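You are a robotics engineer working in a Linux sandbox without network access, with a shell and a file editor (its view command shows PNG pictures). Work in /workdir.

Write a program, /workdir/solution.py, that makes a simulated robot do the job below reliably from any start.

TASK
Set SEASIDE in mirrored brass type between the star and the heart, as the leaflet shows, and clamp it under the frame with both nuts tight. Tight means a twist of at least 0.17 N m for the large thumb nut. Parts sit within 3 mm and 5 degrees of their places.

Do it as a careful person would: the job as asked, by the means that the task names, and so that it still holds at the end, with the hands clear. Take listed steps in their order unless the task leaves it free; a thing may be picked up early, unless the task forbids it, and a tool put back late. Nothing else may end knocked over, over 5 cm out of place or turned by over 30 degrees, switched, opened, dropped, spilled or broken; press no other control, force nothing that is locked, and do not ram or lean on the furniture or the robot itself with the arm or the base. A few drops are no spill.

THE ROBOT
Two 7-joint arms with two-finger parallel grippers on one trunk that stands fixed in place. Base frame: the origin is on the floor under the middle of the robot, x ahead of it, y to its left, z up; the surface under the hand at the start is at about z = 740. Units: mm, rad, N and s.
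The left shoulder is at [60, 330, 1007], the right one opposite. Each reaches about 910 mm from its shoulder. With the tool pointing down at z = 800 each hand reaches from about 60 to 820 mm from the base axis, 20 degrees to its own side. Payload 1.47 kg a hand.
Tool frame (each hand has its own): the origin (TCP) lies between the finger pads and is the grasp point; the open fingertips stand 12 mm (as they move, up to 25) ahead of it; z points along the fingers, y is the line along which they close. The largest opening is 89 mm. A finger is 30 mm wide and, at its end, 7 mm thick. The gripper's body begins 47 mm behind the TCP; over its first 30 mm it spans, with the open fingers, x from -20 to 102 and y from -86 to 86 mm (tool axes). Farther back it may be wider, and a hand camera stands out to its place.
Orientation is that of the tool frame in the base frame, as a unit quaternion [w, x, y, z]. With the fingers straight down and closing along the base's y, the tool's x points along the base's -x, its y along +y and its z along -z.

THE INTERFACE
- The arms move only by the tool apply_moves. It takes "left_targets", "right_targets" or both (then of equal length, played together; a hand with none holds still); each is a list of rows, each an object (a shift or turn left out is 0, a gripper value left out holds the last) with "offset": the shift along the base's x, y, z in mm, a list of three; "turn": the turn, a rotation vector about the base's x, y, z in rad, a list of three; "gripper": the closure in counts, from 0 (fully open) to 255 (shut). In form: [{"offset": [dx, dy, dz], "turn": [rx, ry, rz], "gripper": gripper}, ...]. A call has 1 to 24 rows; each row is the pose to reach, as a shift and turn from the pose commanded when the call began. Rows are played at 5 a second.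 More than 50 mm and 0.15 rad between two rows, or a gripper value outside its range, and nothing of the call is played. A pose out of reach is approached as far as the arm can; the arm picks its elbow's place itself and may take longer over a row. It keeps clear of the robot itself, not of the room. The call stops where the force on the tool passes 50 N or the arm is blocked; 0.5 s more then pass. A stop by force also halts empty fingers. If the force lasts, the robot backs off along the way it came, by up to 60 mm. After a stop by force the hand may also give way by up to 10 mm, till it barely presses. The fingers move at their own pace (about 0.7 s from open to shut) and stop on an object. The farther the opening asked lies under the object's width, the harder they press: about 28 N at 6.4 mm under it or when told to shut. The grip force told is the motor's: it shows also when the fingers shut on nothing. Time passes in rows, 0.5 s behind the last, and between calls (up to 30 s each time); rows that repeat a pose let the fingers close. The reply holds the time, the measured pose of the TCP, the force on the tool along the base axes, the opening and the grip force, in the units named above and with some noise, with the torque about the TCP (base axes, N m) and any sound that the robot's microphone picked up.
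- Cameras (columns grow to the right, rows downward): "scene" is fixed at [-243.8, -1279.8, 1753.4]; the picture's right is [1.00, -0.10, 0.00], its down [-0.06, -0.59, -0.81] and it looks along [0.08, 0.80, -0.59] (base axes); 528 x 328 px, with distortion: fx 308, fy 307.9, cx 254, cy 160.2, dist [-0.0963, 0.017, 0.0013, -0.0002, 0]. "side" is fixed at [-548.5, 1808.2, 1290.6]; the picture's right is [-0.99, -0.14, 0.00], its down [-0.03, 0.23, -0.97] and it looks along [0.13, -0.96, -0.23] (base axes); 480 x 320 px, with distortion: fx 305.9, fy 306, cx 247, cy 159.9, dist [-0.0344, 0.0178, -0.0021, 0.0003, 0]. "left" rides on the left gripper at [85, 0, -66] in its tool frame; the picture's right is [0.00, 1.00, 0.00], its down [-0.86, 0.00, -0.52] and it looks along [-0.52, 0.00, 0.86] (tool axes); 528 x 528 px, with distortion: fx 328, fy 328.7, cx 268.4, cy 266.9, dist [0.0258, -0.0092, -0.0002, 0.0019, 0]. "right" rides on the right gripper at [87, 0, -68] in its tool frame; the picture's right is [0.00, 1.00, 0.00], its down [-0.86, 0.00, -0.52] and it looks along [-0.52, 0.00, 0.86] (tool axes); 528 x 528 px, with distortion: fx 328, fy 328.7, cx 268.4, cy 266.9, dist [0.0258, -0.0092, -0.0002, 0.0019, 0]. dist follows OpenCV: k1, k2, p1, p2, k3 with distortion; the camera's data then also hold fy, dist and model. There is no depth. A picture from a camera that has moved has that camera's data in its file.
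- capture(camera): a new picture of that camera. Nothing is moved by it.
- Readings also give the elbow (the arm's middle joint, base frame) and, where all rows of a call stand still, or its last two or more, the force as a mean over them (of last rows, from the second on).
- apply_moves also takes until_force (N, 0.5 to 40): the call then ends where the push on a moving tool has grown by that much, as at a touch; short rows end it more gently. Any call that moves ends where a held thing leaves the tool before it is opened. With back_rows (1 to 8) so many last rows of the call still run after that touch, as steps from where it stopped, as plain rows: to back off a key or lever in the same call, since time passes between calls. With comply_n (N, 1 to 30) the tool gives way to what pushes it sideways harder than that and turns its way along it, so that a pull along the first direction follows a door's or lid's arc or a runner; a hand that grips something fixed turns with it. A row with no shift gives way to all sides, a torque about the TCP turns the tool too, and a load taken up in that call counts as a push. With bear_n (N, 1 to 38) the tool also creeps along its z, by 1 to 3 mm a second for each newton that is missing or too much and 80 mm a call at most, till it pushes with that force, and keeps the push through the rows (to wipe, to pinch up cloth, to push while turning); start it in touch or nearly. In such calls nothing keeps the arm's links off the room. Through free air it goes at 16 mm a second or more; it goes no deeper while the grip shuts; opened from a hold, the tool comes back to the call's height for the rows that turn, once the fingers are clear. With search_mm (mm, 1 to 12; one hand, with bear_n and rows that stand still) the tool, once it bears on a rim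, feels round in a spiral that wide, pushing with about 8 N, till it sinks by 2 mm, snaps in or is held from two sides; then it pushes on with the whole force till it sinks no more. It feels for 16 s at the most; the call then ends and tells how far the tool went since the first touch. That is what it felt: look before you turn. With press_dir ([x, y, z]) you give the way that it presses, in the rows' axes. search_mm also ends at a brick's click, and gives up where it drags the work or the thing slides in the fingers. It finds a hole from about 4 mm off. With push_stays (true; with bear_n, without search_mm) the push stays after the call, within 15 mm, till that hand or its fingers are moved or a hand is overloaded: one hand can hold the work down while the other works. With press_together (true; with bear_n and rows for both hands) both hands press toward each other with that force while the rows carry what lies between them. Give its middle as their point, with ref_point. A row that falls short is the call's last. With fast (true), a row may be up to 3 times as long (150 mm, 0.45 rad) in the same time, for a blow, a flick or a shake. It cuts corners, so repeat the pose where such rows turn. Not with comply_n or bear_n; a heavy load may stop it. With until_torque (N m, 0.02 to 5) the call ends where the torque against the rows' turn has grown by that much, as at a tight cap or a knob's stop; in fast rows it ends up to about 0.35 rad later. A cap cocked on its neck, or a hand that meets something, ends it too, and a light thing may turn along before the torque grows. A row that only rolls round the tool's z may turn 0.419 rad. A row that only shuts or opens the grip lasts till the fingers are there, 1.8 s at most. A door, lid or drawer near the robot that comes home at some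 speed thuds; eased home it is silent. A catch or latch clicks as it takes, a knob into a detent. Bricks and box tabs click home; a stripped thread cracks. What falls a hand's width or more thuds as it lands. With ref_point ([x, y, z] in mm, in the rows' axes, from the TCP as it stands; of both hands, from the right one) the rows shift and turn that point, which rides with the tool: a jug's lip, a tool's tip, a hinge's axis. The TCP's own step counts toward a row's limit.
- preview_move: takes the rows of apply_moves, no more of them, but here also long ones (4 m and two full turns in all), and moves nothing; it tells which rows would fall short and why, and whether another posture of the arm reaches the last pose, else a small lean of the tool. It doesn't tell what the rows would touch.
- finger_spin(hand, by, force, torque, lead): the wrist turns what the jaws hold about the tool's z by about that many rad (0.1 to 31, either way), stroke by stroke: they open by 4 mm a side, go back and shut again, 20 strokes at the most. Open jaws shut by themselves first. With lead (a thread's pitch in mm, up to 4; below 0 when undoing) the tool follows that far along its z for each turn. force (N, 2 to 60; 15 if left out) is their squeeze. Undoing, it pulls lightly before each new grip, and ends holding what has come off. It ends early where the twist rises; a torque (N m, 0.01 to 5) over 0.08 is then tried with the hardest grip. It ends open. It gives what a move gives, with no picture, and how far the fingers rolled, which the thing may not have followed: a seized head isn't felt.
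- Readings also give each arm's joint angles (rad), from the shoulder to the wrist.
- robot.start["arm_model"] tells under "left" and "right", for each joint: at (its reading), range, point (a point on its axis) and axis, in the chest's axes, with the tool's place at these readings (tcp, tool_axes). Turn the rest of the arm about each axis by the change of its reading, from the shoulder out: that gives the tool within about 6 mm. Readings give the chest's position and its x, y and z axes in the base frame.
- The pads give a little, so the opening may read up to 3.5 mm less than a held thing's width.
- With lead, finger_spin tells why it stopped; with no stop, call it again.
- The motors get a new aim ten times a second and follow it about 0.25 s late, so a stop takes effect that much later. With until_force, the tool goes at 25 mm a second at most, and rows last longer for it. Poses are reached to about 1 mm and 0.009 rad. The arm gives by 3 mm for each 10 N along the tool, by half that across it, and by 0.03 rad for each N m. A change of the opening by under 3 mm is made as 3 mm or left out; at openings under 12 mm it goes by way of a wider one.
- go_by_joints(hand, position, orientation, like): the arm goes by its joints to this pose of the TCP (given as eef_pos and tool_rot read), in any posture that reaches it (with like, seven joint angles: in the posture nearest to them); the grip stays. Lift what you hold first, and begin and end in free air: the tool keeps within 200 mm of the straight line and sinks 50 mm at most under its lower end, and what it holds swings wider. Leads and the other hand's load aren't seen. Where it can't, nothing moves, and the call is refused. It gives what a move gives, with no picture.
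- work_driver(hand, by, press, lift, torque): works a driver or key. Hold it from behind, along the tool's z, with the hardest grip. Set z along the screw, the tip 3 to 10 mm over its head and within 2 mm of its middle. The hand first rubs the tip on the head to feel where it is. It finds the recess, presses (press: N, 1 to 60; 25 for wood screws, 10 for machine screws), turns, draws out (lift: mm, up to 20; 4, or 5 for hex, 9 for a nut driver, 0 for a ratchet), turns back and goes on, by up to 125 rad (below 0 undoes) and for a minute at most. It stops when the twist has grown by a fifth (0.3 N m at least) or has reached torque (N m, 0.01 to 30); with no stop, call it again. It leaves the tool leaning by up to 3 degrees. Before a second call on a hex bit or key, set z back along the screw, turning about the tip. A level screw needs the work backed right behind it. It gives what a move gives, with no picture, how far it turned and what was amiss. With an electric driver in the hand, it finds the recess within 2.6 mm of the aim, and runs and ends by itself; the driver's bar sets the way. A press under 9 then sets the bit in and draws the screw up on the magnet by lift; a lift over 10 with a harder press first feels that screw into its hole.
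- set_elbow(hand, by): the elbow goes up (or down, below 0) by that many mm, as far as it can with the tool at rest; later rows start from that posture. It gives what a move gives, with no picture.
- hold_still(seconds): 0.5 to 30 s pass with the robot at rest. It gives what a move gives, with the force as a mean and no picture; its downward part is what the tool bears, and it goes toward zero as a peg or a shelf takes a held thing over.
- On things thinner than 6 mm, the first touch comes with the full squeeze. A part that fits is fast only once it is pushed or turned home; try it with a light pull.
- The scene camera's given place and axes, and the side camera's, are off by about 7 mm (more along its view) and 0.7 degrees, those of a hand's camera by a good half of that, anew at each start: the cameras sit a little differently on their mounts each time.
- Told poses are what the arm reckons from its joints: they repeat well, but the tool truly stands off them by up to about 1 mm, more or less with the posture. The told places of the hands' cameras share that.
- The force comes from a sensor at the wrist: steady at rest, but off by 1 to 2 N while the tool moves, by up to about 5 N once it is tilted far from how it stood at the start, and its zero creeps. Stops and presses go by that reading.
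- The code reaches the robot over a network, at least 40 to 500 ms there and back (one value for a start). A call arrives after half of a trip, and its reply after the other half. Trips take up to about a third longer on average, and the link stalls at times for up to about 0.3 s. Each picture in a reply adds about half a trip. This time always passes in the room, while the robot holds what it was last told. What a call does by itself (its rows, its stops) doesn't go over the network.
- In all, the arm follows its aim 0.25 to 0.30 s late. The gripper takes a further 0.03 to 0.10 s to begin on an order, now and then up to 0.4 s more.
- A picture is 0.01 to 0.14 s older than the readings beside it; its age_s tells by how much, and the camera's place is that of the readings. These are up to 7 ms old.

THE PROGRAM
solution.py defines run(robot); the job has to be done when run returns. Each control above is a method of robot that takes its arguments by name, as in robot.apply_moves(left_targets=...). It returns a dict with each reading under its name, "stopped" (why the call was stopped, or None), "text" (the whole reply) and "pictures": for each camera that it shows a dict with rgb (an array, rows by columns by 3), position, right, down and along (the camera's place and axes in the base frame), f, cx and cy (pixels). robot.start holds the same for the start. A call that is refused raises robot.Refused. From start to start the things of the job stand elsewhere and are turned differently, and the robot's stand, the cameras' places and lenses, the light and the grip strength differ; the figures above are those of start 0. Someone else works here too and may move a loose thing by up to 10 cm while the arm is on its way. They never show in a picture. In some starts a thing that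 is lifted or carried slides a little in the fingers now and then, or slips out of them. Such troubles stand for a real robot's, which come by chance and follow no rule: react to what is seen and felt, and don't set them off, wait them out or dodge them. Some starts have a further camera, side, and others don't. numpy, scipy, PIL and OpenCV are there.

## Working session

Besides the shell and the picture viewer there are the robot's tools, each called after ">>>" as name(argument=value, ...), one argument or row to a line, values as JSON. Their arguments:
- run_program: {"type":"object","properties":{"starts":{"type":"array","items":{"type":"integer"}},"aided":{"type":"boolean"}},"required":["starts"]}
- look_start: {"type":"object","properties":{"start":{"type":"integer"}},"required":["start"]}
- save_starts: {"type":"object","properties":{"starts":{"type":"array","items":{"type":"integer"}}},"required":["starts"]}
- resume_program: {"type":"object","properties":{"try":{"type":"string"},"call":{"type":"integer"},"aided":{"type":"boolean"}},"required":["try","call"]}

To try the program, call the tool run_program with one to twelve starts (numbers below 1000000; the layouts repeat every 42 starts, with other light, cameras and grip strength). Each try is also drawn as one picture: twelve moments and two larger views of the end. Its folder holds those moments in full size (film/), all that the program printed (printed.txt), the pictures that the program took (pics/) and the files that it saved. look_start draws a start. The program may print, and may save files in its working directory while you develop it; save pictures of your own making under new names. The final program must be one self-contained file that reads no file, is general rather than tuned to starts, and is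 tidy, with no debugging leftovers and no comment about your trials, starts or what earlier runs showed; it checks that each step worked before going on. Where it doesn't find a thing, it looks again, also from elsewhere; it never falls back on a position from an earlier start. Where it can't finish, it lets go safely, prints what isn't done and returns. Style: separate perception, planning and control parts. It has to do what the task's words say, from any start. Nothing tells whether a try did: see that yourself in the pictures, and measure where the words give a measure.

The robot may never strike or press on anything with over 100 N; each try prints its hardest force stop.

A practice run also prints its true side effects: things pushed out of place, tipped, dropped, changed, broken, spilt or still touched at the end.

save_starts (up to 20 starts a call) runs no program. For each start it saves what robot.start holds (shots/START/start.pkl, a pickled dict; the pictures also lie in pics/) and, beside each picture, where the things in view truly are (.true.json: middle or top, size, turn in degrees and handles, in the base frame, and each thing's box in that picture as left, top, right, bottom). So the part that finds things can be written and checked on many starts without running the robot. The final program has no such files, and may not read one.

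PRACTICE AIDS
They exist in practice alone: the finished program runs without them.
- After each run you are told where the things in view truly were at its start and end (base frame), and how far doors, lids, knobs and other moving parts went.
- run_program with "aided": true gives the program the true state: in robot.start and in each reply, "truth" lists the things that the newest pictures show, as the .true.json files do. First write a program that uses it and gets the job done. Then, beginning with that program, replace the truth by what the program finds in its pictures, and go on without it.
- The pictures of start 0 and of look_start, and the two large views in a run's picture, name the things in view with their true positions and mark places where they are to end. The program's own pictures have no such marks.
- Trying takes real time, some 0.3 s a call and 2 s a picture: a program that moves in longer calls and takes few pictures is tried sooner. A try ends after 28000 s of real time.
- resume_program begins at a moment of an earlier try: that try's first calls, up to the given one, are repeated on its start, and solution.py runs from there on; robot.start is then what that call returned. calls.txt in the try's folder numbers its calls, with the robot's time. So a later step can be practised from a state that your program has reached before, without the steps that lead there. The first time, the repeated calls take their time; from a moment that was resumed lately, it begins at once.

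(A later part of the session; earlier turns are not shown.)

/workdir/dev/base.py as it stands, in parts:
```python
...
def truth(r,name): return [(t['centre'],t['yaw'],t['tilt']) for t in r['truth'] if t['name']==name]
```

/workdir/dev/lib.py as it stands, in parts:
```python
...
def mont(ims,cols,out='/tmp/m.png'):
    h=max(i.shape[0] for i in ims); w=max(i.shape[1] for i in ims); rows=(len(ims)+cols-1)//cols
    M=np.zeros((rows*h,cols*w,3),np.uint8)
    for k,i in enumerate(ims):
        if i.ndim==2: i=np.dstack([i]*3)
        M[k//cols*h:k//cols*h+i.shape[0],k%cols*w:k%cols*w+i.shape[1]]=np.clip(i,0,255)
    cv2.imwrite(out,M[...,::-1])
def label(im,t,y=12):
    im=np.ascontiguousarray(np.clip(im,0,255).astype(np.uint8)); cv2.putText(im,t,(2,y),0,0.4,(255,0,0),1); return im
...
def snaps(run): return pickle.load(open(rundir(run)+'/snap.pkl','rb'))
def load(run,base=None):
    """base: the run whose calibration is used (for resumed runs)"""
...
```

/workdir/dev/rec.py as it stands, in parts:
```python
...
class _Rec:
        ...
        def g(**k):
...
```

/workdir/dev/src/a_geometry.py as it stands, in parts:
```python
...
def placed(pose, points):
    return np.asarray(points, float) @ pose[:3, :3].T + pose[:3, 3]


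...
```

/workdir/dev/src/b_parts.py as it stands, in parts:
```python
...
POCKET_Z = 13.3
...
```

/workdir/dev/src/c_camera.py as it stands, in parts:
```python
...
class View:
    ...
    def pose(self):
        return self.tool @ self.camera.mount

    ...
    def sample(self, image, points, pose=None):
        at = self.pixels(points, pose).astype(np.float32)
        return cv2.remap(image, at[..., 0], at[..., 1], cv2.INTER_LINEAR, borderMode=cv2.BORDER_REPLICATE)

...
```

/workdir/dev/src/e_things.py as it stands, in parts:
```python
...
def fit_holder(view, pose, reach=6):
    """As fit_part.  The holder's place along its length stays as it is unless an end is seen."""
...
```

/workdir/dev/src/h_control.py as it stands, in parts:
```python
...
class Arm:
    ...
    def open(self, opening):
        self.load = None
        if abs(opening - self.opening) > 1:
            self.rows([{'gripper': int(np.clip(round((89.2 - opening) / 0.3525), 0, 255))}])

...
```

```bash
cd /workdir/dev && cat src/i_job.py; cat build.sh rec.py lib.py sm.sh resume.sh
```

```text
# ======================================================================================
# The job
# ======================================================================================

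ATTEMPTS = 5
STROKE_ANGLE = 4.8      # the turn that the wrist gives a nut at one go
SNUG_TORQUE = 0.08
TIGHT_TORQUE = 0.19


class Job:
    def __init__(self, robot):
        self.left, self.right = Arm(robot, 'left'), Arm(robot, 'right')
        self.bench = Bench()
        self.steps = [('survey the table', 'survey'),
                      ('bring the holder within reach', 'place_holder'),
                      ('find the front of the holder', 'find_front'),
                      *((f'set type {place + 1} ({glyph})', 'set_type', place) for place, glyph in enumerate(ROW)),
                      ('lay the frame', 'lay_frame'),
                      ('screw on the first nut', 'screw_nut', -1),
                      ('screw on the second nut', 'screw_nut', 1),
                      ('tighten the first nut again', 'tighten', -1),
                      ('check the finished work', 'check_work')]

    # ---- Looking for things ----

    def park(self, arm):
        sign = arm.kinematics.sign
        rest = shift(350, sign * 480, 1000) @ attitude(sign * 0.9)
        if apart(arm.aim, rest) > 10:
            arm.travel(rest)

    def make_room_for(self, arm):
        self.park(self.right if arm is self.left else self.left)

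    def scan(self, arm, near, z):
        """Pictures of the arm's side of the table, beginning with those that show the place near."""
        self.make_room_for(arm)
        sign, ahead = arm.kinematics.sign, 0.6 * (z - TABLE_Z) - 50
        first = np.array([np.clip(near[0] - ahead, 280, 540), near[1]])
        spots = [np.array([x, sign * y]) for x in (290, 410, 530) for y in (-130, 0, 130, 260, 390)]
        for x, y in [first, *sorted(spots, key=lambda spot: norm(spot - first))]:
            poses = [shift(x, y, z) @ attitude(sign * yaw, -0.16) for yaw in (0, 0.3, 0.6, 0.9)]
            reachable = [pose for pose in poses if arm.kinematics.reaches(pose)]
            if reachable:
                arm.travel(reachable[0])
                arm.open(OPEN)
                yield arm.look()

    def search(self, arm, near, z, find, what):
        for view in self.scan(arm, near, z):
            found = find(view)
            if found is not None:
                return found
        raise Setback(f'{what} is not to be seen')

    def survey(self):
        bench = self.bench
        for arm, y, note_parts in ((self.right, -310, bench.note_nuts), (self.left, 270, bench.note_types)):
            views = []
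            for view in self.scan(arm, (640, y), 1030):
                views.append(view)
                if len(views) >= 2 and calibrate(views) > 0.85:
                    break
            else:
                raise Setback(f'the {arm.side} camera does not show the fingers')
            for view in views:
                note_parts(view)
                if arm is self.right and bench.frame is None:
                    bench.frame = find_frame(view)
        self.known_frame()
        bench.back = max(t.pose[0, 3] for t in self.known_types(ROW[0]) + bench.types) + 55
        note('survey', bench.frame, bench.nuts, len(bench.types))

    def known_types(self, glyph):
        def wanted(view=None):
            if view:
                self.bench.note_types(view)
            return [t for t in self.bench.types if t.glyph == glyph] or None
        return wanted() or self.search(self.left, self.left.aim[:2, 3], 980, wanted, f'the {glyph} type')

    def known_nuts(self):
        def wanted(view=None):
            if view:
                self.bench.note_nuts(view)
            return self.bench.nuts or None
        return wanted() or self.search(self.right, self.right.aim[:2, 3], 980, wanted, 'a nut')

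    def known_frame(self):
        if self.bench.frame is None:
            self.bench.frame = self.search(self.right, self.right.aim[:2, 3], 1080, find_frame, 'the frame')
        return self.bench.frame

    def find_holder_again(self, arm):
        last = self.bench.holder
        holder = self.search(arm, last[:2, 3], 1020, find_holder, 'the holder')
        self.bench.holder = holder if abs(wrap(yaw_of(holder) - yaw_of(last))) < pi / 2 else holder @ turn(z=pi)

    def look_at_row(self, arm, place, covered=False):
        """Looks down on this place of the row.  Gives the view and the places whose types sit right."""
        arm.move(looking_at(placed(pocket(self.bench.holder, place), (0, 0, TYPE_HEIGHT)), arm.aim, arm.camera))
        view = arm.look()
        filled = self.bench.note_row(view, covered)
        if filled is None:
            raise Setback('the holder is not where it was')
        return view, filled

    # ---- Taking and carrying ----

    def approach(self, arm, plan, renew, viewpoint):
        """Hovers over a part till a fresh look leaves the planned grip as it was."""
        self.make_room_for(arm)
        last = None
        for _ in range(7):
            grip = plan()
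            if grip is None:
                raise Setback('no grip has room and is within reach')
            note('plan', grip.part, grip.hold, grip.opening, grip.cost)
            if last and apart(last.tool, grip.tool) < 12 and norm(turn_between(last.tool, grip.tool)) < 0.2:
                return grip
            arm.travel(next(pose for pose in (viewpoint(grip), grip.hover) if arm.kinematics.reaches(pose)))
            arm.open(grip.opening)
            renew(arm.look())
            last = grip
        raise Setback('the part does not stay in one place')

    def take(self, arm, grip):
        """Grips the part and gives the tool's pose in the part's frame."""
        arm.open(grip.opening)
        arm.move(grip.hover)
        if arm.lower(grip.tool[2, 3], force=5, slow=4) > 2.5:
            raise Setback('the fingers met something on the way down')
        arm.shut_on(grip.width)
        arm.load = grip
        astray = (inv(grip.part) @ arm.pose)[0, 3] - grip.hold[0, 3]
        return shift(x=astray) @ grip.hold

    def lift(self, arm, grip):
        self.bench.forget(grip.part)
        hold = self.take(arm, grip)
        arm.rise(CARRY_Z + hold[2, 3])
        return hold

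    @staticmethod
    def put_down(arm, tool):
        arm.rise(max(CARRY_Z + arm.load.hold[2, 3], tool[2, 3] + 10))
        arm.move(at_height(tool, arm.aim[2, 3]))
        arm.lower(tool[2, 3], force=4, beyond=2)
        arm.open(arm.load.opening)
        arm.rise(SAFE_Z)

    def let_go(self):
        """Puts back what a hand still carries and takes the hands up."""
        for arm in (self.left, self.right):
            if arm.load:
                self.put_down(arm, arm.load.tool)
            elif arm.aim[2, 3] < SAFE_Z - 1:
                arm.open(min(OPEN, arm.opening + 8))
                arm.rise(SAFE_Z)

    # ---- The holder ----

    def place_holder(self):
        """Slides the holder to where both hands reach all of it from straight above."""
        bench = self.bench
        y = (np.mean([t.pose[1, 3] for t in bench.types]) + self.known_frame()[1, 3]) / 2
        goals = [level(WORK_X, y, TABLE_Z, yaw) for yaw in (pi / 2, -pi / 2)]
        bench.holder = self.search(self.left, (620, y), 1100, find_holder, 'the holder')
        for _ in range(3):
            if apart(bench.holder, goals[0]) < 40 and abs(wrap(yaw_of(bench.holder) - pi / 2, pi)) < radians(10):
                return
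            self.slide_holder(goals)
            self.find_holder_again(self.left)
            note('work', bench.holder)
        raise Setback('the holder does not come to the work place')

    def slide_holder(self, goals):
        bench = self.bench

        def plan(arm):
            return best_grip(holder_grips(bench.holder), arm, bench, goals)

        def renew(view):
            holder, share, _ = fit_holder(view, bench.holder)
            note('holder', holder, share)
            if share < 0.7:
                raise Setback('the holder is not where it was')
            bench.holder = holder

        arm = min((self.left, self.right), key=lambda arm: getattr(plan(arm), 'cost', np.inf))
        grip = self.approach(arm, lambda: plan(arm), renew, lambda grip: grip.hover)
        self.take(arm, grip)
        arm.load = None
        arm.move(level(*grip.goal[:3, 3], yaw_of(grip.part)) @ grip.hold, step=12)
        arm.move(grip.goal @ grip.hold, step=12, angle_step=0.06)
        bench.holder = grip.goal
        arm.open(grip.opening)
        arm.rise(SAFE_Z)

    def find_front(self):
        arm, bench = self.left, self.bench
        for distance in (50, 100):
            for holder in sorted((bench.holder, bench.holder @ turn(z=pi)), key=lambda pose: -pose[0, 1]):
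                arm.travel(holder @ shift(0, -distance, 160) @ attitude(pi / 2, -0.2))
                if shows_label(arm.look(), holder):
                    bench.holder = holder
                    return
        raise Setback('the FRONT label is not to be seen')

    # ---- The types ----

    def plan_type(self, place):
        arm, bench = self.left, self.bench
        types = self.known_types(ROW[place])
        return (best_grip([grip for t in types for grip in setting_grips(t)], arm, bench, [pocket(bench.holder, place)])
                or best_grip([grip for t in types for grip in fetching_grips(t)], arm, bench, [free_spot(bench, arm)]))

    def pick_type(self, place):
        """Lifts a type for this place, after fetching it nearer if need be.  Gives the hold."""
        arm, bench = self.left, self.bench
        for _ in range(3):
            grip = self.approach(arm, lambda: self.plan_type(place), bench.note_types,
                                 lambda grip: looking_at(placed(grip.part, (0, 0, TYPE_HEIGHT)), grip.hover, arm.camera))
            hold = self.lift(arm, grip)
            if not bench.off_holder(grip.goal):
                return hold
            self.put_down(arm, grip.goal @ hold)
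            bench.types.append(Type(ROW[place], grip.goal, 1.0))
        raise Setback('the type cannot be gripped in the right way')

    def set_type(self, place):
        arm, bench = self.left, self.bench
        hold = self.pick_type(place)
        arm.move(looking_at(placed(pocket(bench.holder, place - 1), (0, 0, TYPE_HEIGHT)),
                            at_height(pocket(bench.holder, place), CARRY_Z) @ hold, arm.camera))
        filled = bench.note_row(arm.look())
        tag('inhand', ROW[place], hold)
        if filled is None or (place and place - 1 not in filled):
            raise Setback('the row is not where it was')
        seat = pocket(bench.holder, place) @ hold
        arm.move(at_height(seat, arm.aim[2, 3]))
        left_over = arm.lower(seat[2, 3], force=5, beyond=2)
        note('insert', ROW[place], left_over, inv(seat @ inv(hold)) @ arm.pose @ inv(hold))
        if left_over > 3:
            arm.feel_in(8, 3)
            note('felt', inv(seat @ inv(hold)) @ arm.pose @ inv(hold))
        arm.open(30)
        arm.rise(SAFE_Z)
        if place not in self.look_at_row(arm, place)[1]:
            raise Setback('the type does not sit in its pocket')

    # ---- The frame ----

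    def plan_frame(self):
        seat = self.bench.holder @ shift(z=FRAME_SEAT_Z)
        return best_grip(frame_grips(self.known_frame()), self.right, self.bench, [seat, seat @ turn(z=pi)])

    def held_frame(self, view, hold):
        """The tool's pose in the frame's frame, as this view shows it."""
        frame, share, edges = fit_held_frame(view, view.tool @ inv(hold))
        tag('inframe', hold)
        note('held frame', inv(view.tool @ inv(hold)) @ frame, share, ends_seen(edges))
        if share < 0.6 or not ends_seen(edges):
            raise Setback('the frame has turned in the fingers')
        return inv(frame) @ view.tool

    def lay_frame(self):
        arm, bench = self.right, self.bench

        def renew(view):
            frame, share, edges = fit_frame(view, bench.frame)
            note('frame', frame, share, ends_seen(edges))
            bench.frame = frame if share > 0.5 and ends_seen(edges) else None

        grip = self.approach(arm, self.plan_frame, renew, lambda grip: at_height(grip.tool, 900))
        bench.frame = None
        hold = self.lift(arm, grip)
        hold = self.held_frame(arm.look(), hold)
        seat = inv(bench.holder) @ grip.goal
        for z in (CARRY_Z, TABLE_Z + STUD_Z + 4):
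            arm.move(at_height(bench.holder @ seat, z) @ hold, step=25)
            view = arm.look()
            hold = self.held_frame(view, hold)
            if len(bench.note_row(view, covered=True)) < 2:
                raise Setback('the row is not where it was')
            note('off', inv(bench.holder @ seat) @ view.tool @ inv(hold))
        seat = bench.holder @ seat
        arm.move(at_height(seat, z) @ hold)
        left_over = arm.lower((seat @ hold)[2, 3], force=4, slow=26, beyond=1)
        note('frame in', left_over, inv(seat) @ arm.pose @ inv(hold))
        if left_over > 9:
            arm.feel_in(6, 3)
            note('felt', inv(seat) @ arm.pose @ inv(hold))
        view = arm.look()
        ends = placed(inv(seat) @ view.tool @ inv(self.held_frame(view, hold)), [(-STUD_X, 0, 0), (STUD_X, 0, 0)])
        note('ends', ends)
        if ends[:, 2].max() > 9:
            raise Setback('the frame does not go down over the types')
        arm.open(grip.opening)
        arm.rise(SAFE_Z)

    # ---- The nuts ----

    def nut_seat(self, end):
        return level(*placed(self.bench.holder, (end * STUD_X, 0, NUT_SEAT_Z)), -pi / 2)

    def plan_nut(self, end):
        return best_grip([grip for nut in self.known_nuts() for grip in nut_grips(nut)],
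                         self.right, self.bench, [self.nut_seat(end)])

    def find_stud(self, end):
        """Looks down on the type beside this stud, from which the stud's place follows."""
        if len(self.look_at_row(self.right, 0 if end < 0 else len(ROW) - 1, covered=True)[1]) < 2:
            raise Setback('the row is not where it was')

    def screw_nut(self, end):
        arm, bench = self.right, self.bench
        grip = self.approach(arm, lambda: self.plan_nut(end), bench.note_nuts,
                             lambda grip: looking_at(placed(grip.part, (0, 0, NUT_HEIGHT)), grip.hover, arm.camera))
        hold = self.lift(arm, grip)
        arm.move(at_height(self.nut_seat(end), CARRY_Z) @ hold)
        self.find_stud(end)
        tag('innut', hold)
        thread = self.nut_seat(end) @ shift(z=THREAD_TURNS * THREAD_PITCH) @ hold
        arm.move(at_height(thread, arm.aim[2, 3]))
        left_over = arm.lower(thread[2, 3], force=4, slow=14, beyond=3)
        note('nut on', left_over, inv(thread) @ arm.pose)
        if left_over > 4:
            arm.feel_in(6, 3)
            note('felt', inv(thread) @ arm.pose)
        if arm.pose[2, 3] > thread[2, 3] + 5:
            raise Setback('the nut does not go on its stud')
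        arm.open(NUT_OPENING)
        self.turn_nut(end)

    def turn_nut(self, end):
        """With the open fingers round the nut, runs it down stroke by stroke and makes it tight."""
        arm = self.right
        z = (self.nut_seat(end) @ NUT_HOLD)[2, 3]
        sink = STROKE_ANGLE / (2 * pi) * THREAD_PITCH
        arm.move(shift(*arm.aim[:2, 3], z + sink) @ attitude(yaw_of(arm.aim @ DOWN)))
        for stroke in range(round(1.5 * THREAD_TURNS * THREAD_PITCH / sink)):
            arm.roll_to(-STROKE_ANGLE / 2, z + sink)
            arm.shut_on(NUT_WIDTH)
            snug = arm.twist(STROKE_ANGLE, 0.4, sink, until_torque=SNUG_TORQUE)
            arm.open(NUT_OPENING)
            if snug:
                break
        else:
            raise Setback('the nut turns without getting tight')
        note('snug', stroke)
        for _ in range(4):
            arm.roll_to(-1.5, z)
            arm.shut_on(NUT_WIDTH)
            arm.twist(1.8, 0.1)
            arm.open(NUT_OPENING)
            arm.shut_on(NUT_WIDTH)
            tight = arm.twist(0.9, 0.05, until_torque=TIGHT_TORQUE)
            arm.open(NUT_OPENING)
            note('tight', tight)
            if tight:
                break
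        view = arm.look()
        nut = fit_nut(view, level(*view.tool[:2, 3], self.nut_seat(end)[2, 3]), (0.3, 0.3, 3))
        note('seated', None if nut is None else inv(self.nut_seat(end)) @ nut)
        arm.rise(SAFE_Z)
        if not tight:
            raise Setback('the fingers slip before the nut is tight')

    def tighten(self, end):
        arm = self.right
        tool = arm.kinematics.rolled(self.nut_seat(end) @ NUT_HOLD, 0)
        arm.travel(at_height(tool, SAFE_Z))
        arm.open(NUT_OPENING)
        self.find_stud(end)
        tool = arm.kinematics.rolled(self.nut_seat(end) @ NUT_HOLD, 0)
        arm.move(at_height(tool, SAFE_Z))
        if arm.lower(tool[2, 3] + 1, force=5) > 2.5:
            raise Setback('the fingers met something on the way down')
        self.turn_nut(end)

    def check_work(self):
        pass

    # ---- Running the steps ----

    def attempt(self, step, *arguments):
        for attempts_left in reversed(range(ATTEMPTS)):
            tag('snapshot', self)
            try:
                return getattr(self, step)(*arguments)
            except Setback as setback:
                note('SETBACK', step, arguments, setback)
                self.let_go()
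                if not attempts_left:
                    raise

    def work(self):
        while self.steps:
            self.attempt(*self.steps[0][1:])
            self.steps.pop(0)
        self.park(self.right)


def run(robot):
    Job(robot).work()
#!/bin/bash
# build.sh [extra.py] : development build;  build.sh final : the deliverable
cd /workdir/dev
if [ "$1" = final ]; then cat src/*.py | grep -vE '^\s*(note|tag)\(' > ../solution.py; else cat src/*.py $1 rec.py > ../solution.py; fi
python3 -m py_compile ../solution.py && wc -l ../solution.py; rm -rf ../__pycache__


# ---- development recorder ----
import pickle as _pk, traceback as _tb, time as _tm
_LOG=[]; _OUT=open('trace.txt','w'); _N=[0]; _TRUTH={}
def _f(a):
    if isinstance(a,np.ndarray) and a.shape==(4,4):
        e=np.degrees(Rotation.from_matrix(a[:3,:3]).as_euler('xyz')); return '<%.1f %.1f %.1f|%.1f %.1f %.1f>'%(*a[:3,3],*e)
    if isinstance(a,(np.ndarray,list,tuple)): return '['+' '.join(_f(x) for x in a)+']'
    if isinstance(a,(float,np.floating)): return '%.2f'%a
    if isinstance(a,Type): return a.glyph+_f(a.pose)
    return str(a)
def note(*a): print('#',_N[0],*map(_f,a),file=_OUT,flush=True)
_SNAP={}
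def _ser(o):
    if isinstance(o,_Rec): return ('@robot',)
    if isinstance(o,(np.ndarray,np.generic,int,float,str,bool,type(None))): return o.copy() if isinstance(o,np.ndarray) else o
    if isinstance(o,dict): return {k:_ser(v) for k,v in o.items() if k not in('pictures','truth','text')}
    if isinstance(o,(list,tuple,set)): return type(o)(_ser(v) for v in o)
    return ('@obj',type(o).__name__,_ser(vars(o)))
def _des(o,robot):
    if isinstance(o,tuple) and len(o) and isinstance(o[0],str) and o[0]=='@robot': return robot
    if isinstance(o,tuple) and len(o) and isinstance(o[0],str) and o[0]=='@obj':
        x=object.__new__(globals()[o[1]]); vars(x).update(_des(o[2],robot)); return x
    if isinstance(o,dict): return {k:_des(v,robot) for k,v in o.items()}
    if isinstance(o,(list,tuple,set)): return type(o)(_des(v,robot) for v in o)
    return o
def tag(*a):
    if a[0]=='snapshot': _SNAP[_N[0]]=_ser(a[1]); note('snapshot',*a[1].steps[0][1:]); return
    _LOG[-1].setdefault('tags',[]).append(_ser(a))
class _Rec:
    def __init__(s,r):
        s._r=r; s.start=r.start; s.Refused=r.Refused; _LOG.append(dict(name='start',n=0,reply=r.start))
    def __getattr__(s,name):
        f=getattr(s._r,name)
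        def g(**k):
            _N[0]+=1; r=f(**k)
            _LOG.append(dict(name=name,n=_N[0],reply=r))
            if name=='capture':
                ch=[]
                for t in r.get('truth',[]):
                    key=(t['name'],tuple(t.get('centre',())),t.get('yaw'),t.get('tilt'))
                    if key not in _TRUTH and len(_TRUTH)>0: ch.append('%s%s y%s t%s'%key)
                    _TRUTH[key]=1
                if ch: print('T',_N[0],'; '.join(ch),file=_OUT)
            elif name!='hold_still':
                h=k.get('hand') or ('left' if 'left_targets' in k else 'right')
                ex=[l for l in r['text'].split('\n') if not l.startswith(('left','right','chest','time','the commanded','stopped'))]
                print('.',_N[0],name,h[0],{a:b for a,b in k.items() if not isinstance(b,list) and a!='hand'} or '',r['time'],r[h+'_eef_pos'],'F',r[h+'_force'],'w',r[h+'_gripper_width'],r[h+'_finger_force'],(r['stopped'] or '').split('; the commanded')[0].replace('stopped in ','').replace(' (left hand)','').replace(' (right hand)','').replace('the force on the tool changed by as much as was asked','TOUCH'),ex or '',file=_OUT,flush=True)
            return r
        return g
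_run=run
def run(robot):
    try: (globals().get('dev_run') or _run)(_Rec(robot))
    except Exception:
        _tb.print_exc(file=_OUT); print(_tb.format_exc()[-300:])
    _OUT.flush(); _pk.dump(_LOG,open('log.pkl','wb')); _pk.dump(_SNAP,open('snap.pkl','wb'))
import glob,pickle,time,sys
for f in sorted(glob.glob('/workdir/dev/src/*.py')): exec(compile(open(f).read(),f,'exec'))
np.set_printoptions(precision=2,suppress=True,linewidth=200)
def toolpose(st,h):
    T=shift(*st[h+'_eef_pos']); q=st[h+'_tool_rot']; T[:3,:3]=Rotation.from_quat([*q[1:],q[0]]).as_matrix(); return T
def gname(n): return n.split()[1].upper() if n.startswith('letter') else n.split()[0]
def mont(ims,cols,out='/tmp/m.png'):
    h=max(i.shape[0] for i in ims); w=max(i.shape[1] for i in ims); rows=(len(ims)+cols-1)//cols
    M=np.zeros((rows*h,cols*w,3),np.uint8)
    for k,i in enumerate(ims):
        if i.ndim==2: i=np.dstack([i]*3)
        M[k//cols*h:k//cols*h+i.shape[0],k%cols*w:k%cols*w+i.shape[1]]=np.clip(i,0,255)
    cv2.imwrite(out,M[...,::-1])
def label(im,t,y=12):
    im=np.ascontiguousarray(np.clip(im,0,255).astype(np.uint8)); cv2.putText(im,t,(2,y),0,0.4,(255,0,0),1); return im
from scipy.optimize import least_squares
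def rundir(run): return sorted(glob.glob(f'/workdir/runs/{run}*'))[0]
def snaps(run): return pickle.load(open(rundir(run)+'/snap.pkl','rb'))
def load(run,base=None):
    """base: the run whose calibration is used (for resumed runs)"""
    L=pickle.load(open(rundir(run)+'/log.pkl','rb')); V={}; st=L[0]['reply']; cal={'left':[],'right':[]}
    if base: C={v.side:v.camera for v in load(base).values()}
    else: C={h:Camera(st['pictures'][h],toolpose(st,h)) for h in cal}
    for e in L[1:]:
        r=e['reply']
        if e['name']!='capture': st=r; continue
        for h,p in r['pictures'].items():
            v=View(p,C[h],toolpose(st,h),st[h+'_gripper_width']); V[e['n']]=v; v.tags=e.get('tags',[]); v.truth=r.get('truth'); v.n=e['n']; v.side=h
            if v.opening>88.3 and len(cal[h])<2: cal[h].append(v)
    for h in cal:
        if cal[h] and not base: calibrate(cal[h])
    return V
def P(T): 
    return None if T is None else '<%.2f %.2f %.2f|%.2f %.2f %.2f>'%(*T[:3,3],*np.degrees(Rotation.from_matrix(T[:3,:3]).as_euler('xyz')))
def overlay(v,pts,box,k=3,img=None,col=(255,0,0)):
    x0,y0,x1,y1=box; im=cv2.resize((v.rgb if img is None else img)[y0:y1,x0:x1],None,fx=k,fy=k,interpolation=cv2.INTER_CUBIC); im=np.ascontiguousarray(np.clip(im,0,255).astype(np.uint8))
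    if im.ndim==2: im=np.ascontiguousarray(np.dstack([im]*3))
    for u in v.pixels(pts).reshape(-1,2): cv2.circle(im,(int(round((u[0]-x0+.5)*k-.5)),int(round((u[1]-y0+.5)*k-.5))),0,col,-1)
    return im
#!/bin/bash
# sm.sh RUNPREFIX : one-line summaries
for d in /workdir/runs/$1*; do python3 - $d <<'P'
import sys,re
d=sys.argv[1]; t=open(d+'/trace.txt').read()
ins=' '.join('%s%.0f'%(g[0] if len(g)>1 and 0 else g[:2],float(x)) for g,x in re.findall(r'insert (\w+) (\S+)',t))
g=re.findall(r'w 1[78]\.\d (2\d\.\d|1\d\.\d)',t)
print(d.split('/')[-1],'grip',g[len(g)//2] if g else '','|',ins,'| frame',re.findall(r'frame in (\S+)',t),'nut',re.findall(r'nut on (\S+)',t),'snug',re.findall(r'snug (\d+)',t),'tight',''.join(x[0] for x in re.findall(r'# \d+ tight (\w+)',t)))
for l in t.split('\n'):
    if 'SETBACK' in l or 'Error' in l: print('    ',l[:150])
P
done
#!/bin/bash
# resume.sh RUNDIRPREFIX CALL [extra.py] : dev build that restores the snapshot at that call
cd /workdir/dev
python3 - "$1" "$2" <<'P'
import sys,glob,pickle,base64,zlib
d=sorted(glob.glob('/workdir/runs/'+sys.argv[1]+'*'))[0]; n=int(sys.argv[2]); S=pickle.load(open(d+'/snap.pkl','rb'))
b=base64.b64encode(zlib.compress(pickle.dumps(S[n]))).decode()
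open('/tmp/resume_extra.py','w').write(f'''
def restored(robot):
    import base64,zlib,pickle
    _N[0]={n}
    return _des(pickle.loads(zlib.decompress(base64.b64decode("{b}"))),robot)
def dev_run(robot):
    restored(robot).work()
''')
print(d)
P
[ -n "$3" ] && cat $3 >> /tmp/resume_extra.py
./build.sh /tmp/resume_extra.py
```

```bash
cd /workdir/dev && ./sm.sh 017; ls /workdir/runs | tail -20; grep -h "holder <" /workdir/runs/017*/trace.txt | awk '{print $2, $NF}' | tr '\n' ';' | head -c 2500
```

```text
017_start3 grip 27.8 | he-0 E-0 D5 I-0 S0 A5 E3 S5 st0 | frame [] nut [] snug [] tight 
     # 43 SETBACK set_type [0] the left hand missed its grip
     # 128 SETBACK set_type [4] a part slipped out of the left hand
     # 209 SETBACK set_type [8] a part slipped out of the left hand
     # 247 SETBACK lay_frame [] the frame has turned in the fingers
     # 268 SETBACK lay_frame [] the frame has turned in the fingers
     # 289 SETBACK lay_frame [] the frame has turned in the fingers
     # 310 SETBACK lay_frame [] the frame has turned in the fingers
     # 331 SETBACK lay_frame [] the frame has turned in the fingers
017_start4 grip 28.2 | he0 E5 E25 | frame [] nut [] snug [] tight 
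     # 72 SETBACK set_type [1] the holder is not where it was
     # 90 SETBACK set_type [1] the type does not sit in its pocket
     # 139 SETBACK set_type [1] the E type is not to be seen
     # 187 SETBACK set_type [1] the E type is not to be seen
     # 235 SETBACK set_type [1] the E type is not to be seen
017_start5 grip 22.0 | he-0 | frame [] nut [] snug [] tight 
     # 54 SETBACK set_type [0] the holder is not where it was
     # 103 SETBACK set_type [0] the heart type is not to be seen
     # 151 SETBACK set_type [0] the heart type is not to be seen
     # 199 SETBACK set_type [0] the heart type is not to be seen
     # 247 SETBACK set_type [0] the heart type is not to be seen
005_start0
006_start0
007_start0
008_start101
008_start102
008_start103
008_start109
008_start111
008_start114
009_start0
010_start0
011_start0
012_start0
013_start2
014_start2
015_start2
016_start2
017_start3
017_start4
017_start5
22 0.99;60 0.86;67 0.98;77 0.84;84 0.93;95 0.80;103 0.95;113 0.85;120 0.95;141 0.86;148 0.92;158 0.78;166 0.91;176 0.76;183 0.92;193 0.77;201 0.91;226 0.80;233 0.95;22 0.98;47 0.78;54 0.91;64 0.89;72 0.41;82 0.92;90 0.97;21 0.99;47 0.82;54 0.56;
```

```bash
cd /workdir/dev && cat > /tmp/a.py <<'E'
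from lib import *
ims=[]
for run,ns in (('017_start4',(47,64,72)),('017_start5',(47,54)),('017_start3',(95,))):
    V=load(run)
    for n in ns:
        v=V[n]; ims.append(label(v.rgb,f'{run} {n}'))
mont(ims,3)
E
python3 -c "import sys; sys.path.insert(0,'.'); exec(open('/tmp/a.py').read())"
```

```text
(no output)
```

View /tmp/m.png

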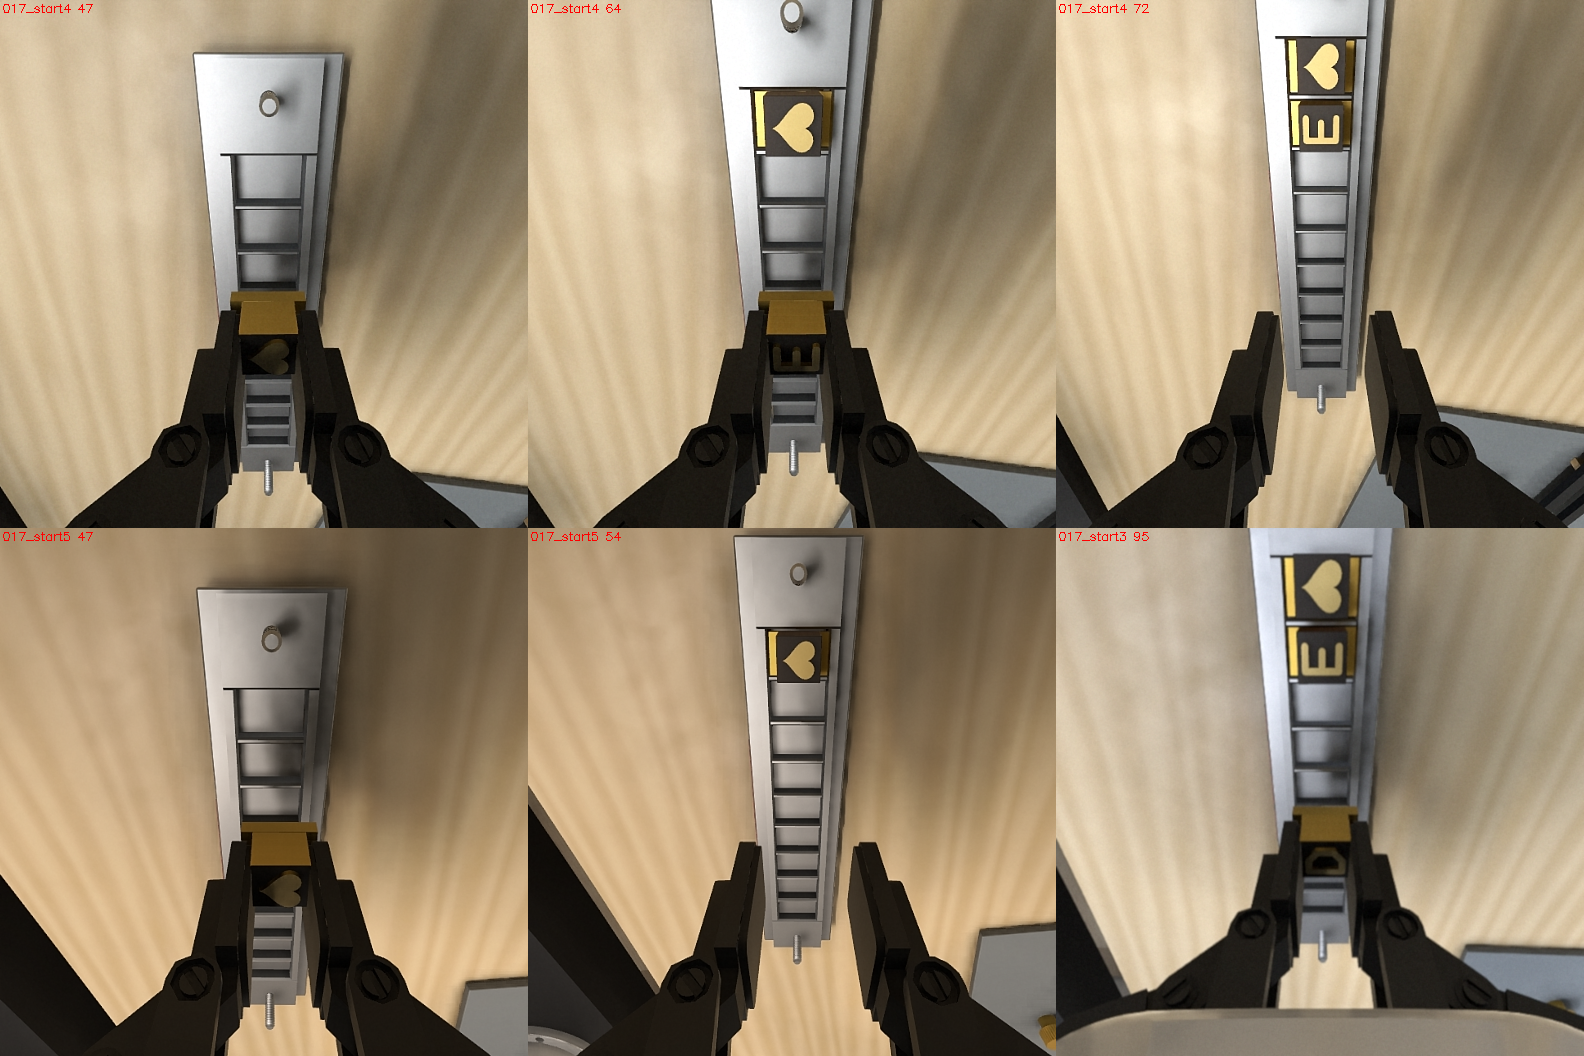

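```bash
cd /workdir/dev && grep -E "insert|felt|row |holder <" /workdir/runs/017_start3/trace.txt | head -70; grep -E "insert|felt" /workdir/runs/017_start4/trace.txt;  grep -E "^T" /workdir/runs/017_start3/trace.txt | head -30 | cut -c1-260
```

```text
# 22 holder <612.6 -85.0 740.0|0.0 0.0 120.0> 0.99
# 60 holder <399.0 -85.2 740.0|0.0 0.0 -87.8> 0.86
. 62 apply_moves l {'until_force': 5} 101.4 [396.6, -7.3, 787.7] F [-0.2, -0.6, 0.5] w 18.0 27.3 row 12: TOUCH 
# 62 insert heart -0.06 <0.3 0.6 -0.1|-0.0 -0.0 0.1>
# 67 holder <399.3 -85.0 740.0|0.0 0.0 -87.8> 0.98
# 67 row 0:0.2,0.5
# 77 holder <399.5 -84.1 740.0|0.0 0.0 -87.8> 0.84
# 77 row 0:0.9,0.4
. 79 apply_moves l {'until_force': 5} 127.9 [397.4, -28.3, 787.5] F [-0.8, -0.9, 0.3] w 18.0 27.7 row 12: TOUCH 
# 79 insert E -0.26 <0.1 -0.4 -0.2|0.0 0.2 0.2>
# 84 holder <399.4 -84.8 740.0|0.0 0.0 -87.7> 0.93
# 84 row 1:0.4,0.3 0:0.3,0.4
# 95 holder <399.5 -85.1 740.0|0.0 0.0 -87.8> 0.80
# 95 row 1:0.1,0.3 0:0.1,0.4
. 97 apply_moves l {'until_force': 5} 163.5 [399.1, -50.1, 793.2] F [-0.3, 0.0, 0.0] w 18.0 27.7 row 11: TOUCH 
# 97 insert D 5.44 <0.4 0.7 5.4|-0.0 -0.2 -0.1>
. 98 apply_moves l {'bear_n': 8, 'search_mm': 3} 166.2 [398.0, -49.1, 787.7] F [-0.4, 0.2, 0.9] w 18.0 28.3 row 3: it sank and bears again, or is held from two sides ['the left tool went since the first touch: [-1.0, 0.9, -5.3]']
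# 98 felt <-0.8 -0.4 -0.1|0.0 0.0 0.3>
# 103 holder <399.6 -84.4 740.0|0.0 0.0 -87.7> 0.95
# 103 row 2:0.6,-0.1 1:0.8,0.3
# 113 holder <399.3 -84.8 740.0|0.0 0.0 -87.6> 0.85
# 113 row 2:0.4,-0.1 1:0.6,0.3
# 115 insert I -0.16 <0.2 0.1 -0.2|-0.2 0.0 -0.2>
# 120 holder <399.2 -84.9 740.0|0.0 0.0 -87.6> 0.95
# 120 row 3:0.5,0.2 2:0.2,-0.1
. 128 apply_moves l  213.4 [560.2, 11.5, 824.4] F [-0.2, -0.3, 0.0] w 0.0 21.6 row 7: the held thing left the tool 
# 141 holder <399.2 -84.7 740.0|0.0 0.0 -87.7> 0.86
# 141 row 3:0.9,0.2 2:0.6,-0.0
. 143 apply_moves l {'until_force': 5} 237.4 [399.4, -92.2, 787.8] F [-0.1, 0.8, 0.5] w 18.0 28.1 row 12: TOUCH 
# 143 insert S 0.04 <-0.2 -0.2 0.0|-0.0 0.0 -0.2>
# 148 holder <399.2 -85.2 740.0|0.0 0.0 -87.8> 0.92
# 148 row 4:0.2,-0.1 3:0.5,0.1
# 158 holder <399.2 -84.8 740.0|0.0 0.0 -87.7> 0.78
# 158 row 4:0.5,-0.1 3:0.9,0.2
. 160 apply_moves l {'until_force': 5} 262.3 [400.4, -114.2, 792.8] F [-0.5, 1.4, 1.0] w 18.0 27.9 row 11: TOUCH 
# 160 insert A 5.04 <0.3 -0.0 5.1|-0.1 0.1 -0.1>
# 161 felt <-0.8 -2.1 -0.1|-0.4 -0.6 1.1>
# 166 holder <397.3 -84.9 740.0|0.0 0.0 -88.2> 0.91
# 166 row 5:-0.3,-0.1 4:0.4,0.2
# 176 holder <397.6 -85.0 740.0|0.0 0.0 -88.3> 0.76
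# 176 row 5:-0.3,-0.1 4:0.4,0.1
. 178 apply_moves l {'until_force': 5} 311.0 [399.3, -133.5, 790.3] F [-0.2, 0.0, 0.4] w 18.0 28.2 row 12: TOUCH 
# 178 insert E 2.54 <-0.4 0.1 2.5|-0.2 0.0 0.2>
# 183 holder <397.5 -85.1 740.0|0.0 0.0 -88.3> 0.92
# 183 row 6:-0.4,0.3 5:-0.3,-0.1
# 193 holder <397.7 -84.8 740.0|0.0 0.0 -88.3> 0.77
# 193 row 6:0.0,0.2 5:0.1,-0.2
. 195 apply_moves l {'until_force': 5} 337.6 [399.8, -155.6, 792.6] F [-0.5, 0.1, 0.0] w 18.0 28.0 row 11: TOUCH 
# 195 insert S 4.84 <-0.4 0.1 4.9|0.1 0.1 -0.1>
. 196 apply_moves l {'bear_n': 8, 'search_mm': 3} 345.0 [399.0, -154.6, 788.2] F [-0.1, -0.4, 0.1] w 18.0 27.8 row 3: it sank and bears again, or is held from two sides ['the left tool went since the first touch: [-1.2, 1.2, 0.5]']
# 196 felt <-0.7 -0.2 0.3|1.0 -1.2 0.3>
# 201 holder <397.1 -84.8 740.0|0.0 0.0 -88.3> 0.91
# 201 row 7:-0.9,-0.3 6:-0.2,0.4
. 209 apply_moves l  363.5 [493.0, -102.5, 824.0] F [0.1, -0.4, 0.1] w 0.0 21.3 row 8: the held thing left the tool 
# 226 holder <397.1 -84.7 740.0|0.0 0.0 -88.2> 0.80
# 226 row 7:-0.9,-0.3 6:-0.1,0.3
# 228 insert star 0.44 <0.4 0.2 0.4|0.0 0.0 0.1>
# 233 holder <397.0 -84.9 740.0|0.0 0.0 -88.0> 0.95
# 233 row 8:-0.1,0.4 7:-0.8,-0.1
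. 249 apply_moves r {'until_force': 4} 439.5 [711.7, -347.4, 777.9] F [-0.2, 0.3, 1.3] w 44.1 28.1 row 10: TOUCH 
. 291 apply_moves r {'until_force': 4} 509.1 [711.4, -347.0, 772.8] F [-0.4, 0.4, 1.0] w 43.5 27.9 row 11: TOUCH 
. 312 apply_moves r {'until_force': 4} 543.0 [711.1, -346.9, 773.1] F [-0.6, 0.4, 1.1] w 43.5 27.5 row 11: TOUCH 
# 49 insert heart 0.24 <0.4 0.2 0.3|-0.2 0.2 -0.0>
# 66 insert E 5.44 <0.4 0.3 5.4|-0.1 -0.2 -0.0>
# 67 felt <-0.5 -0.3 0.1|-0.2 0.2 -0.0>
# 84 insert E 25.24 <-0.3 0.5 25.2|-0.0 -0.0 0.1>
# 85 felt <4.0 0.9 25.2|0.2 -0.2 -0.9>
T 4 star type(662.0, 118.0, 760.0) y-90.0 t0; letter s type(734.0, 178.0, 760.0) y90.0 t0; letter e type(594.0, 288.0, 760.0) y135.0 t0; letter a type(590.0, 118.0, 760.0) y-90.0 t0; letter s type(675.0, 241.0, 760.0) y-26.0 t0; letter i type(590.0, 238.0, 760
T 11 type board(660.0, 220.0, 744.0) y-90.0 t0; letter r type(734.0, 298.0, 760.0) y-90.0 t0
T 17 red tape gun(449.0, -727.0, 769.0) y0.0 t0
T 22 letter f type(734.0, 118.0, 760.0) y-90.0 t0; title stamp leaflet(916.0, -96.0, 873.0) y-90.0 t0
T 33 type holder(400.0, -85.0, 760.0) y-88.0 t0
T 49 heart type(556.0, 166.0, 760.0) y-148.0 t0
T 60 heart type(391.0, 97.0, 802.0) y-88.0 t0
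T 67 heart type(397.0, 0.0, 766.0) y-88.0 t0
T 77 letter e type(401.0, -62.0, 803.0) y-88.0 t0
T 84 letter e type(398.0, -22.0, 766.0) y-88.0 t0
T 95 letter d type(401.0, -84.0, 803.0) y-88.0 t0
T 103 letter d type(398.0, -43.0, 766.0) y-87.0 t0
T 113 letter i type(402.0, -104.0, 803.0) y-88.0 t0
T 120 letter i type(399.0, -64.0, 766.0) y-88.0 t0
T 134 letter s type(628.0, 65.0, 752.0) y91.0 t0
T 141 letter s type(403.0, -126.0, 802.0) y-87.0 t0
T 148 letter s type(400.0, -85.0, 766.0) y-88.0 t0
T 158 letter a type(403.0, -147.0, 802.0) y-88.0 t0
T 166 type holder(398.0, -85.0, 760.0) y-88.0 t0; letter a type(399.0, -106.0, 766.0) y-87.0 t0; letter s type(398.0, -85.0, 766.0) y-88.0 t0; letter i type(398.0, -64.0, 766.0) y-88.0 t0; letter d type(397.0, -43.0, 766.0) y-88.0 t0; letter e type(396.0, -22.
T 176 letter e type(401.0, -169.0, 800.0) y-88.0 t0
T 183 letter e type(400.0, -127.0, 766.0) y-88.0 t0
T 193 letter s type(403.0, -189.0, 802.0) y92.0 t0
T 201 letter s type(400.0, -148.0, 766.0) y92.0 t0
T 215 star type(541.0, -36.0, 752.0) y-90.0 t0
T 226 star type(402.0, -210.0, 802.0) y-88.0 t0
T 233 star type(401.0, -169.0, 766.0) y-88.0 t0
T 244 clamp frame(711.0, -375.0, 793.0) y-91.0 t0
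T 247 clamp frame(398.0, -85.0, 789.0) y-88.0 t2
T 265 clamp frame(711.0, -376.0, 793.0) y-91.0 t0
T 268 clamp frame(397.0, -84.0, 793.0) y-88.0 t0
```

```bash
cd /workdir/dev && cat > /tmp/a.py <<'E'
from lib import *
V=load('017_start4')
print(V[47].truth[:3])
ims=[]
for run,ns in (('017_start4',(47,64)),('017_start5',(47,)),('017_start3',(95,))):
    V=load(run)
    for n in ns:
        v=V[n]; ims.append(label(cv2.resize(v.rgb[130:400,180:360],None,fx=2.2,fy=2.2,interpolation=cv2.INTER_CUBIC),f'{run} {n}'))
mont(ims,4)
E
python3 -c "import sys; sys.path.insert(0,'.'); exec(open('/tmp/a.py').read())"
```

```text
[{'name': 'type holder', 'centre': [399.0, -55.0, 760.0], 'size': [252.0, 52.0, 40.0], 'yaw': -86.0, 'tilt': 0, 'foot_top_z': [740.0, 780.0]}, {'name': 'star type', 'centre': [612.0, 168.0, 760.0], 'size': [18.0, 26.0, 25.0], 'yaw': -90.0, 'tilt': 0, 'foot_top_z': [747.0, 772.0]}, {'name': 'letter s type', 'centre': [684.0, 228.0, 760.0], 'size': [18.0, 26.0, 25.0], 'yaw': 90.0, 'tilt': 0, 'foot_top_z': [747.0, 772.0]}]
```

View /tmp/m.png

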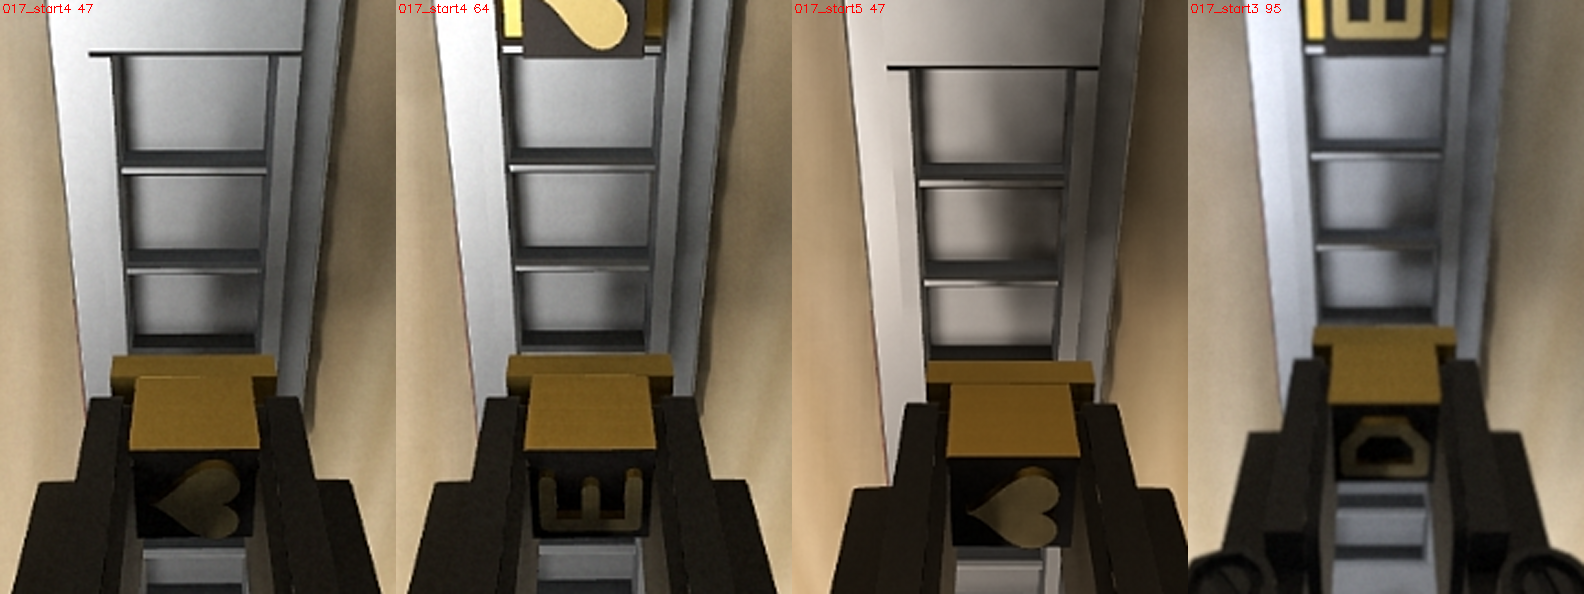

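```bash
cd /workdir/dev && cat > /tmp/a.py <<'E'
from lib import *
import matplotlib; matplotlib.use('Agg')
E
python3 -c "import matplotlib" ; cat > /tmp/a.py <<'E'
from lib import *
def holder_at(run,n):
    S=snaps(run); k=max(k for k in S if k<=n); return S[k][2]['bench'][2]['holder']
for run,ns in (('017_start4',(47,64)),('017_start5',(47,)),('017_start3',(60,77,95))):
    V=load(run)
    for n in ns:
        v=V[n]; H=fit_holder(v,holder_at(run,n))[0]
        eye=placed(inv(H),v.pose[:3,3])
        xs=np.arange(-100,-25,0.05); pts=np.stack([np.stack([xs,0*xs+y,0*xs+POCKET_Z],-1) for y in np.arange(-8,8.1)])
        p=v.sample(v.grey,placed(H,pts)).mean(0); g=np.gradient(cv2.GaussianBlur(p[None],(0,0),2)[0])*20
        pk=[i for i in range(8,len(xs)-8) if abs(g[i])>12 and abs(g[i])==np.abs(g[i-8:i+9]).max()]
        print(run,n,'eye',eye,[(round(xs[i],2),int(g[i])) for i in pk])
        ys=np.arange(-20,20,0.05); pts=np.stack([np.stack([0*ys+x,ys,0*ys+POCKET_Z],-1) for x in np.arange(-50,-42)])
        p=v.sample(v.grey,placed(H,pts)).mean(0); g=np.gradient(cv2.GaussianBlur(p[None],(0,0),2)[0])*20
        pk=[i for i in range(8,len(ys)-8) if abs(g[i])>12 and abs(g[i])==np.abs(g[i-8:i+9]).max()]
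        print('    across',[(round(ys[i],2),int(g[i])) for i in pk])
E
python3 -c "import sys; sys.path.insert(0,'.'); exec(open('/tmp/a.py').read())" | sed 's/np.float64//g'
```

```text
017_start4 47 eye [-122.05   -0.8   147.18] [((-93.4), -221), ((-92.6), 194), ((-75.2), -171), ((-71.65), 143), ((-70.35), -246), ((-69.9), 238), ((-54.0), -99), ((-50.95), 22), ((-49.35), 86), ((-48.3), -76), ((-47.75), 75), ((-32.7), -85), ((-29.1), 38), ((-27.3), 23)]
    across [((-15.05), -202), ((-13.7), -35), ((-12.9), 24), ((-10.95), 20), ((15.15), 48), ((19.1), -50)]
017_start4 64 eye [-103.68    0.55  146.98] [((-96.7), -444), ((-94.2), -25), ((-93.65), 22), ((-91.55), 57), ((-89.95), 20), ((-87.0), 12), ((-83.9), 14), ((-76.25), -17), ((-74.55), -56), ((-72.65), 216), ((-56.3), -186), ((-54.15), 17), ((-52.75), 210), ((-51.85), -118), ((-50.95), 134), ((-35.1), -130), ((-32.0), 20), ((-30.4), 85), ((-28.8), 75)]
    across [((-15.2), -239), ((-13.9), -52), ((-12.45), 53), ((-11.0), 40), ((13.25), -58), ((15.1), 62), ((19.05), -84)]
017_start5 47 eye [-123.51   -0.58  145.81] [((-93.2), -277), ((-75.2), -118), ((-73.0), -31), ((-71.65), 106), ((-70.65), -52), ((-69.85), 117), ((-55.9), -12), ((-54.35), -59), ((-49.2), 86), ((-47.6), 58), ((-35.3), -15), ((-33.0), -95), ((-28.8), 81)]
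    across [((-19.1), -22), ((-15.15), -180), ((-12.95), 28), ((-11.1), 23), ((14.0), -36), ((15.2), 64), ((19.1), -30)]
017_start3 60 eye [-86.91  -1.19 161.59] [((-94.65), -200), ((-93.55), 175), ((-76.8), -13), ((-76.2), -13), ((-74.75), -173), ((-73.4), 228), ((-72.15), -219), ((-71.4), 207)]
    across [((-13.2), -215), ((-11.8), 122), ((-10.15), 45), ((12.2), -141), ((13.6), 154), ((17.25), -54), ((18.3), 25)]
017_start3 77 eye [-102.61    0.66  162.25] [((-93.05), -146), ((-90.9), -19), ((-88.35), 31), ((-71.95), -29), ((-70.2), 116), ((-53.2), -77), ((-49.85), 104), ((-48.85), -61), ((-47.95), 30), ((-32.2), -50), ((-28.3), 31), ((-26.6), 23)]
    across [((-19.0), -15), ((-14.95), -118), ((-12.45), 26), ((-11.25), 28), ((2.4), -12), ((3.7), -12), ((13.15), -25), ((14.7), 38), ((18.7), -44)]
017_start3 95 eye [-82.72   0.82 162.49] [((-95.4), -158), ((-93.3), 36), ((-77.0), -29), ((-74.95), -31), ((-73.65), 80), ((-72.4), -100), ((-71.45), 17), ((-70.05), 22), ((-65.95), 30), ((-64.1), 14), ((-56.3), 59), ((-53.05), -94), ((-49.65), 117), ((-33.0), -64), ((-31.1), -23), ((-30.05), 77), ((-28.65), -35), ((-27.7), 28)]
    across [((-18.85), -13), ((-14.85), -141), ((-12.65), 40), ((-11.25), 37), ((13.1), -38), ((14.85), 35), ((18.85), -43)]Traceback (most recent call last):
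  File "<string>", line 1, in <module>
    import matplotlib
ModuleNotFoundError: No module named 'matplotlib'
```

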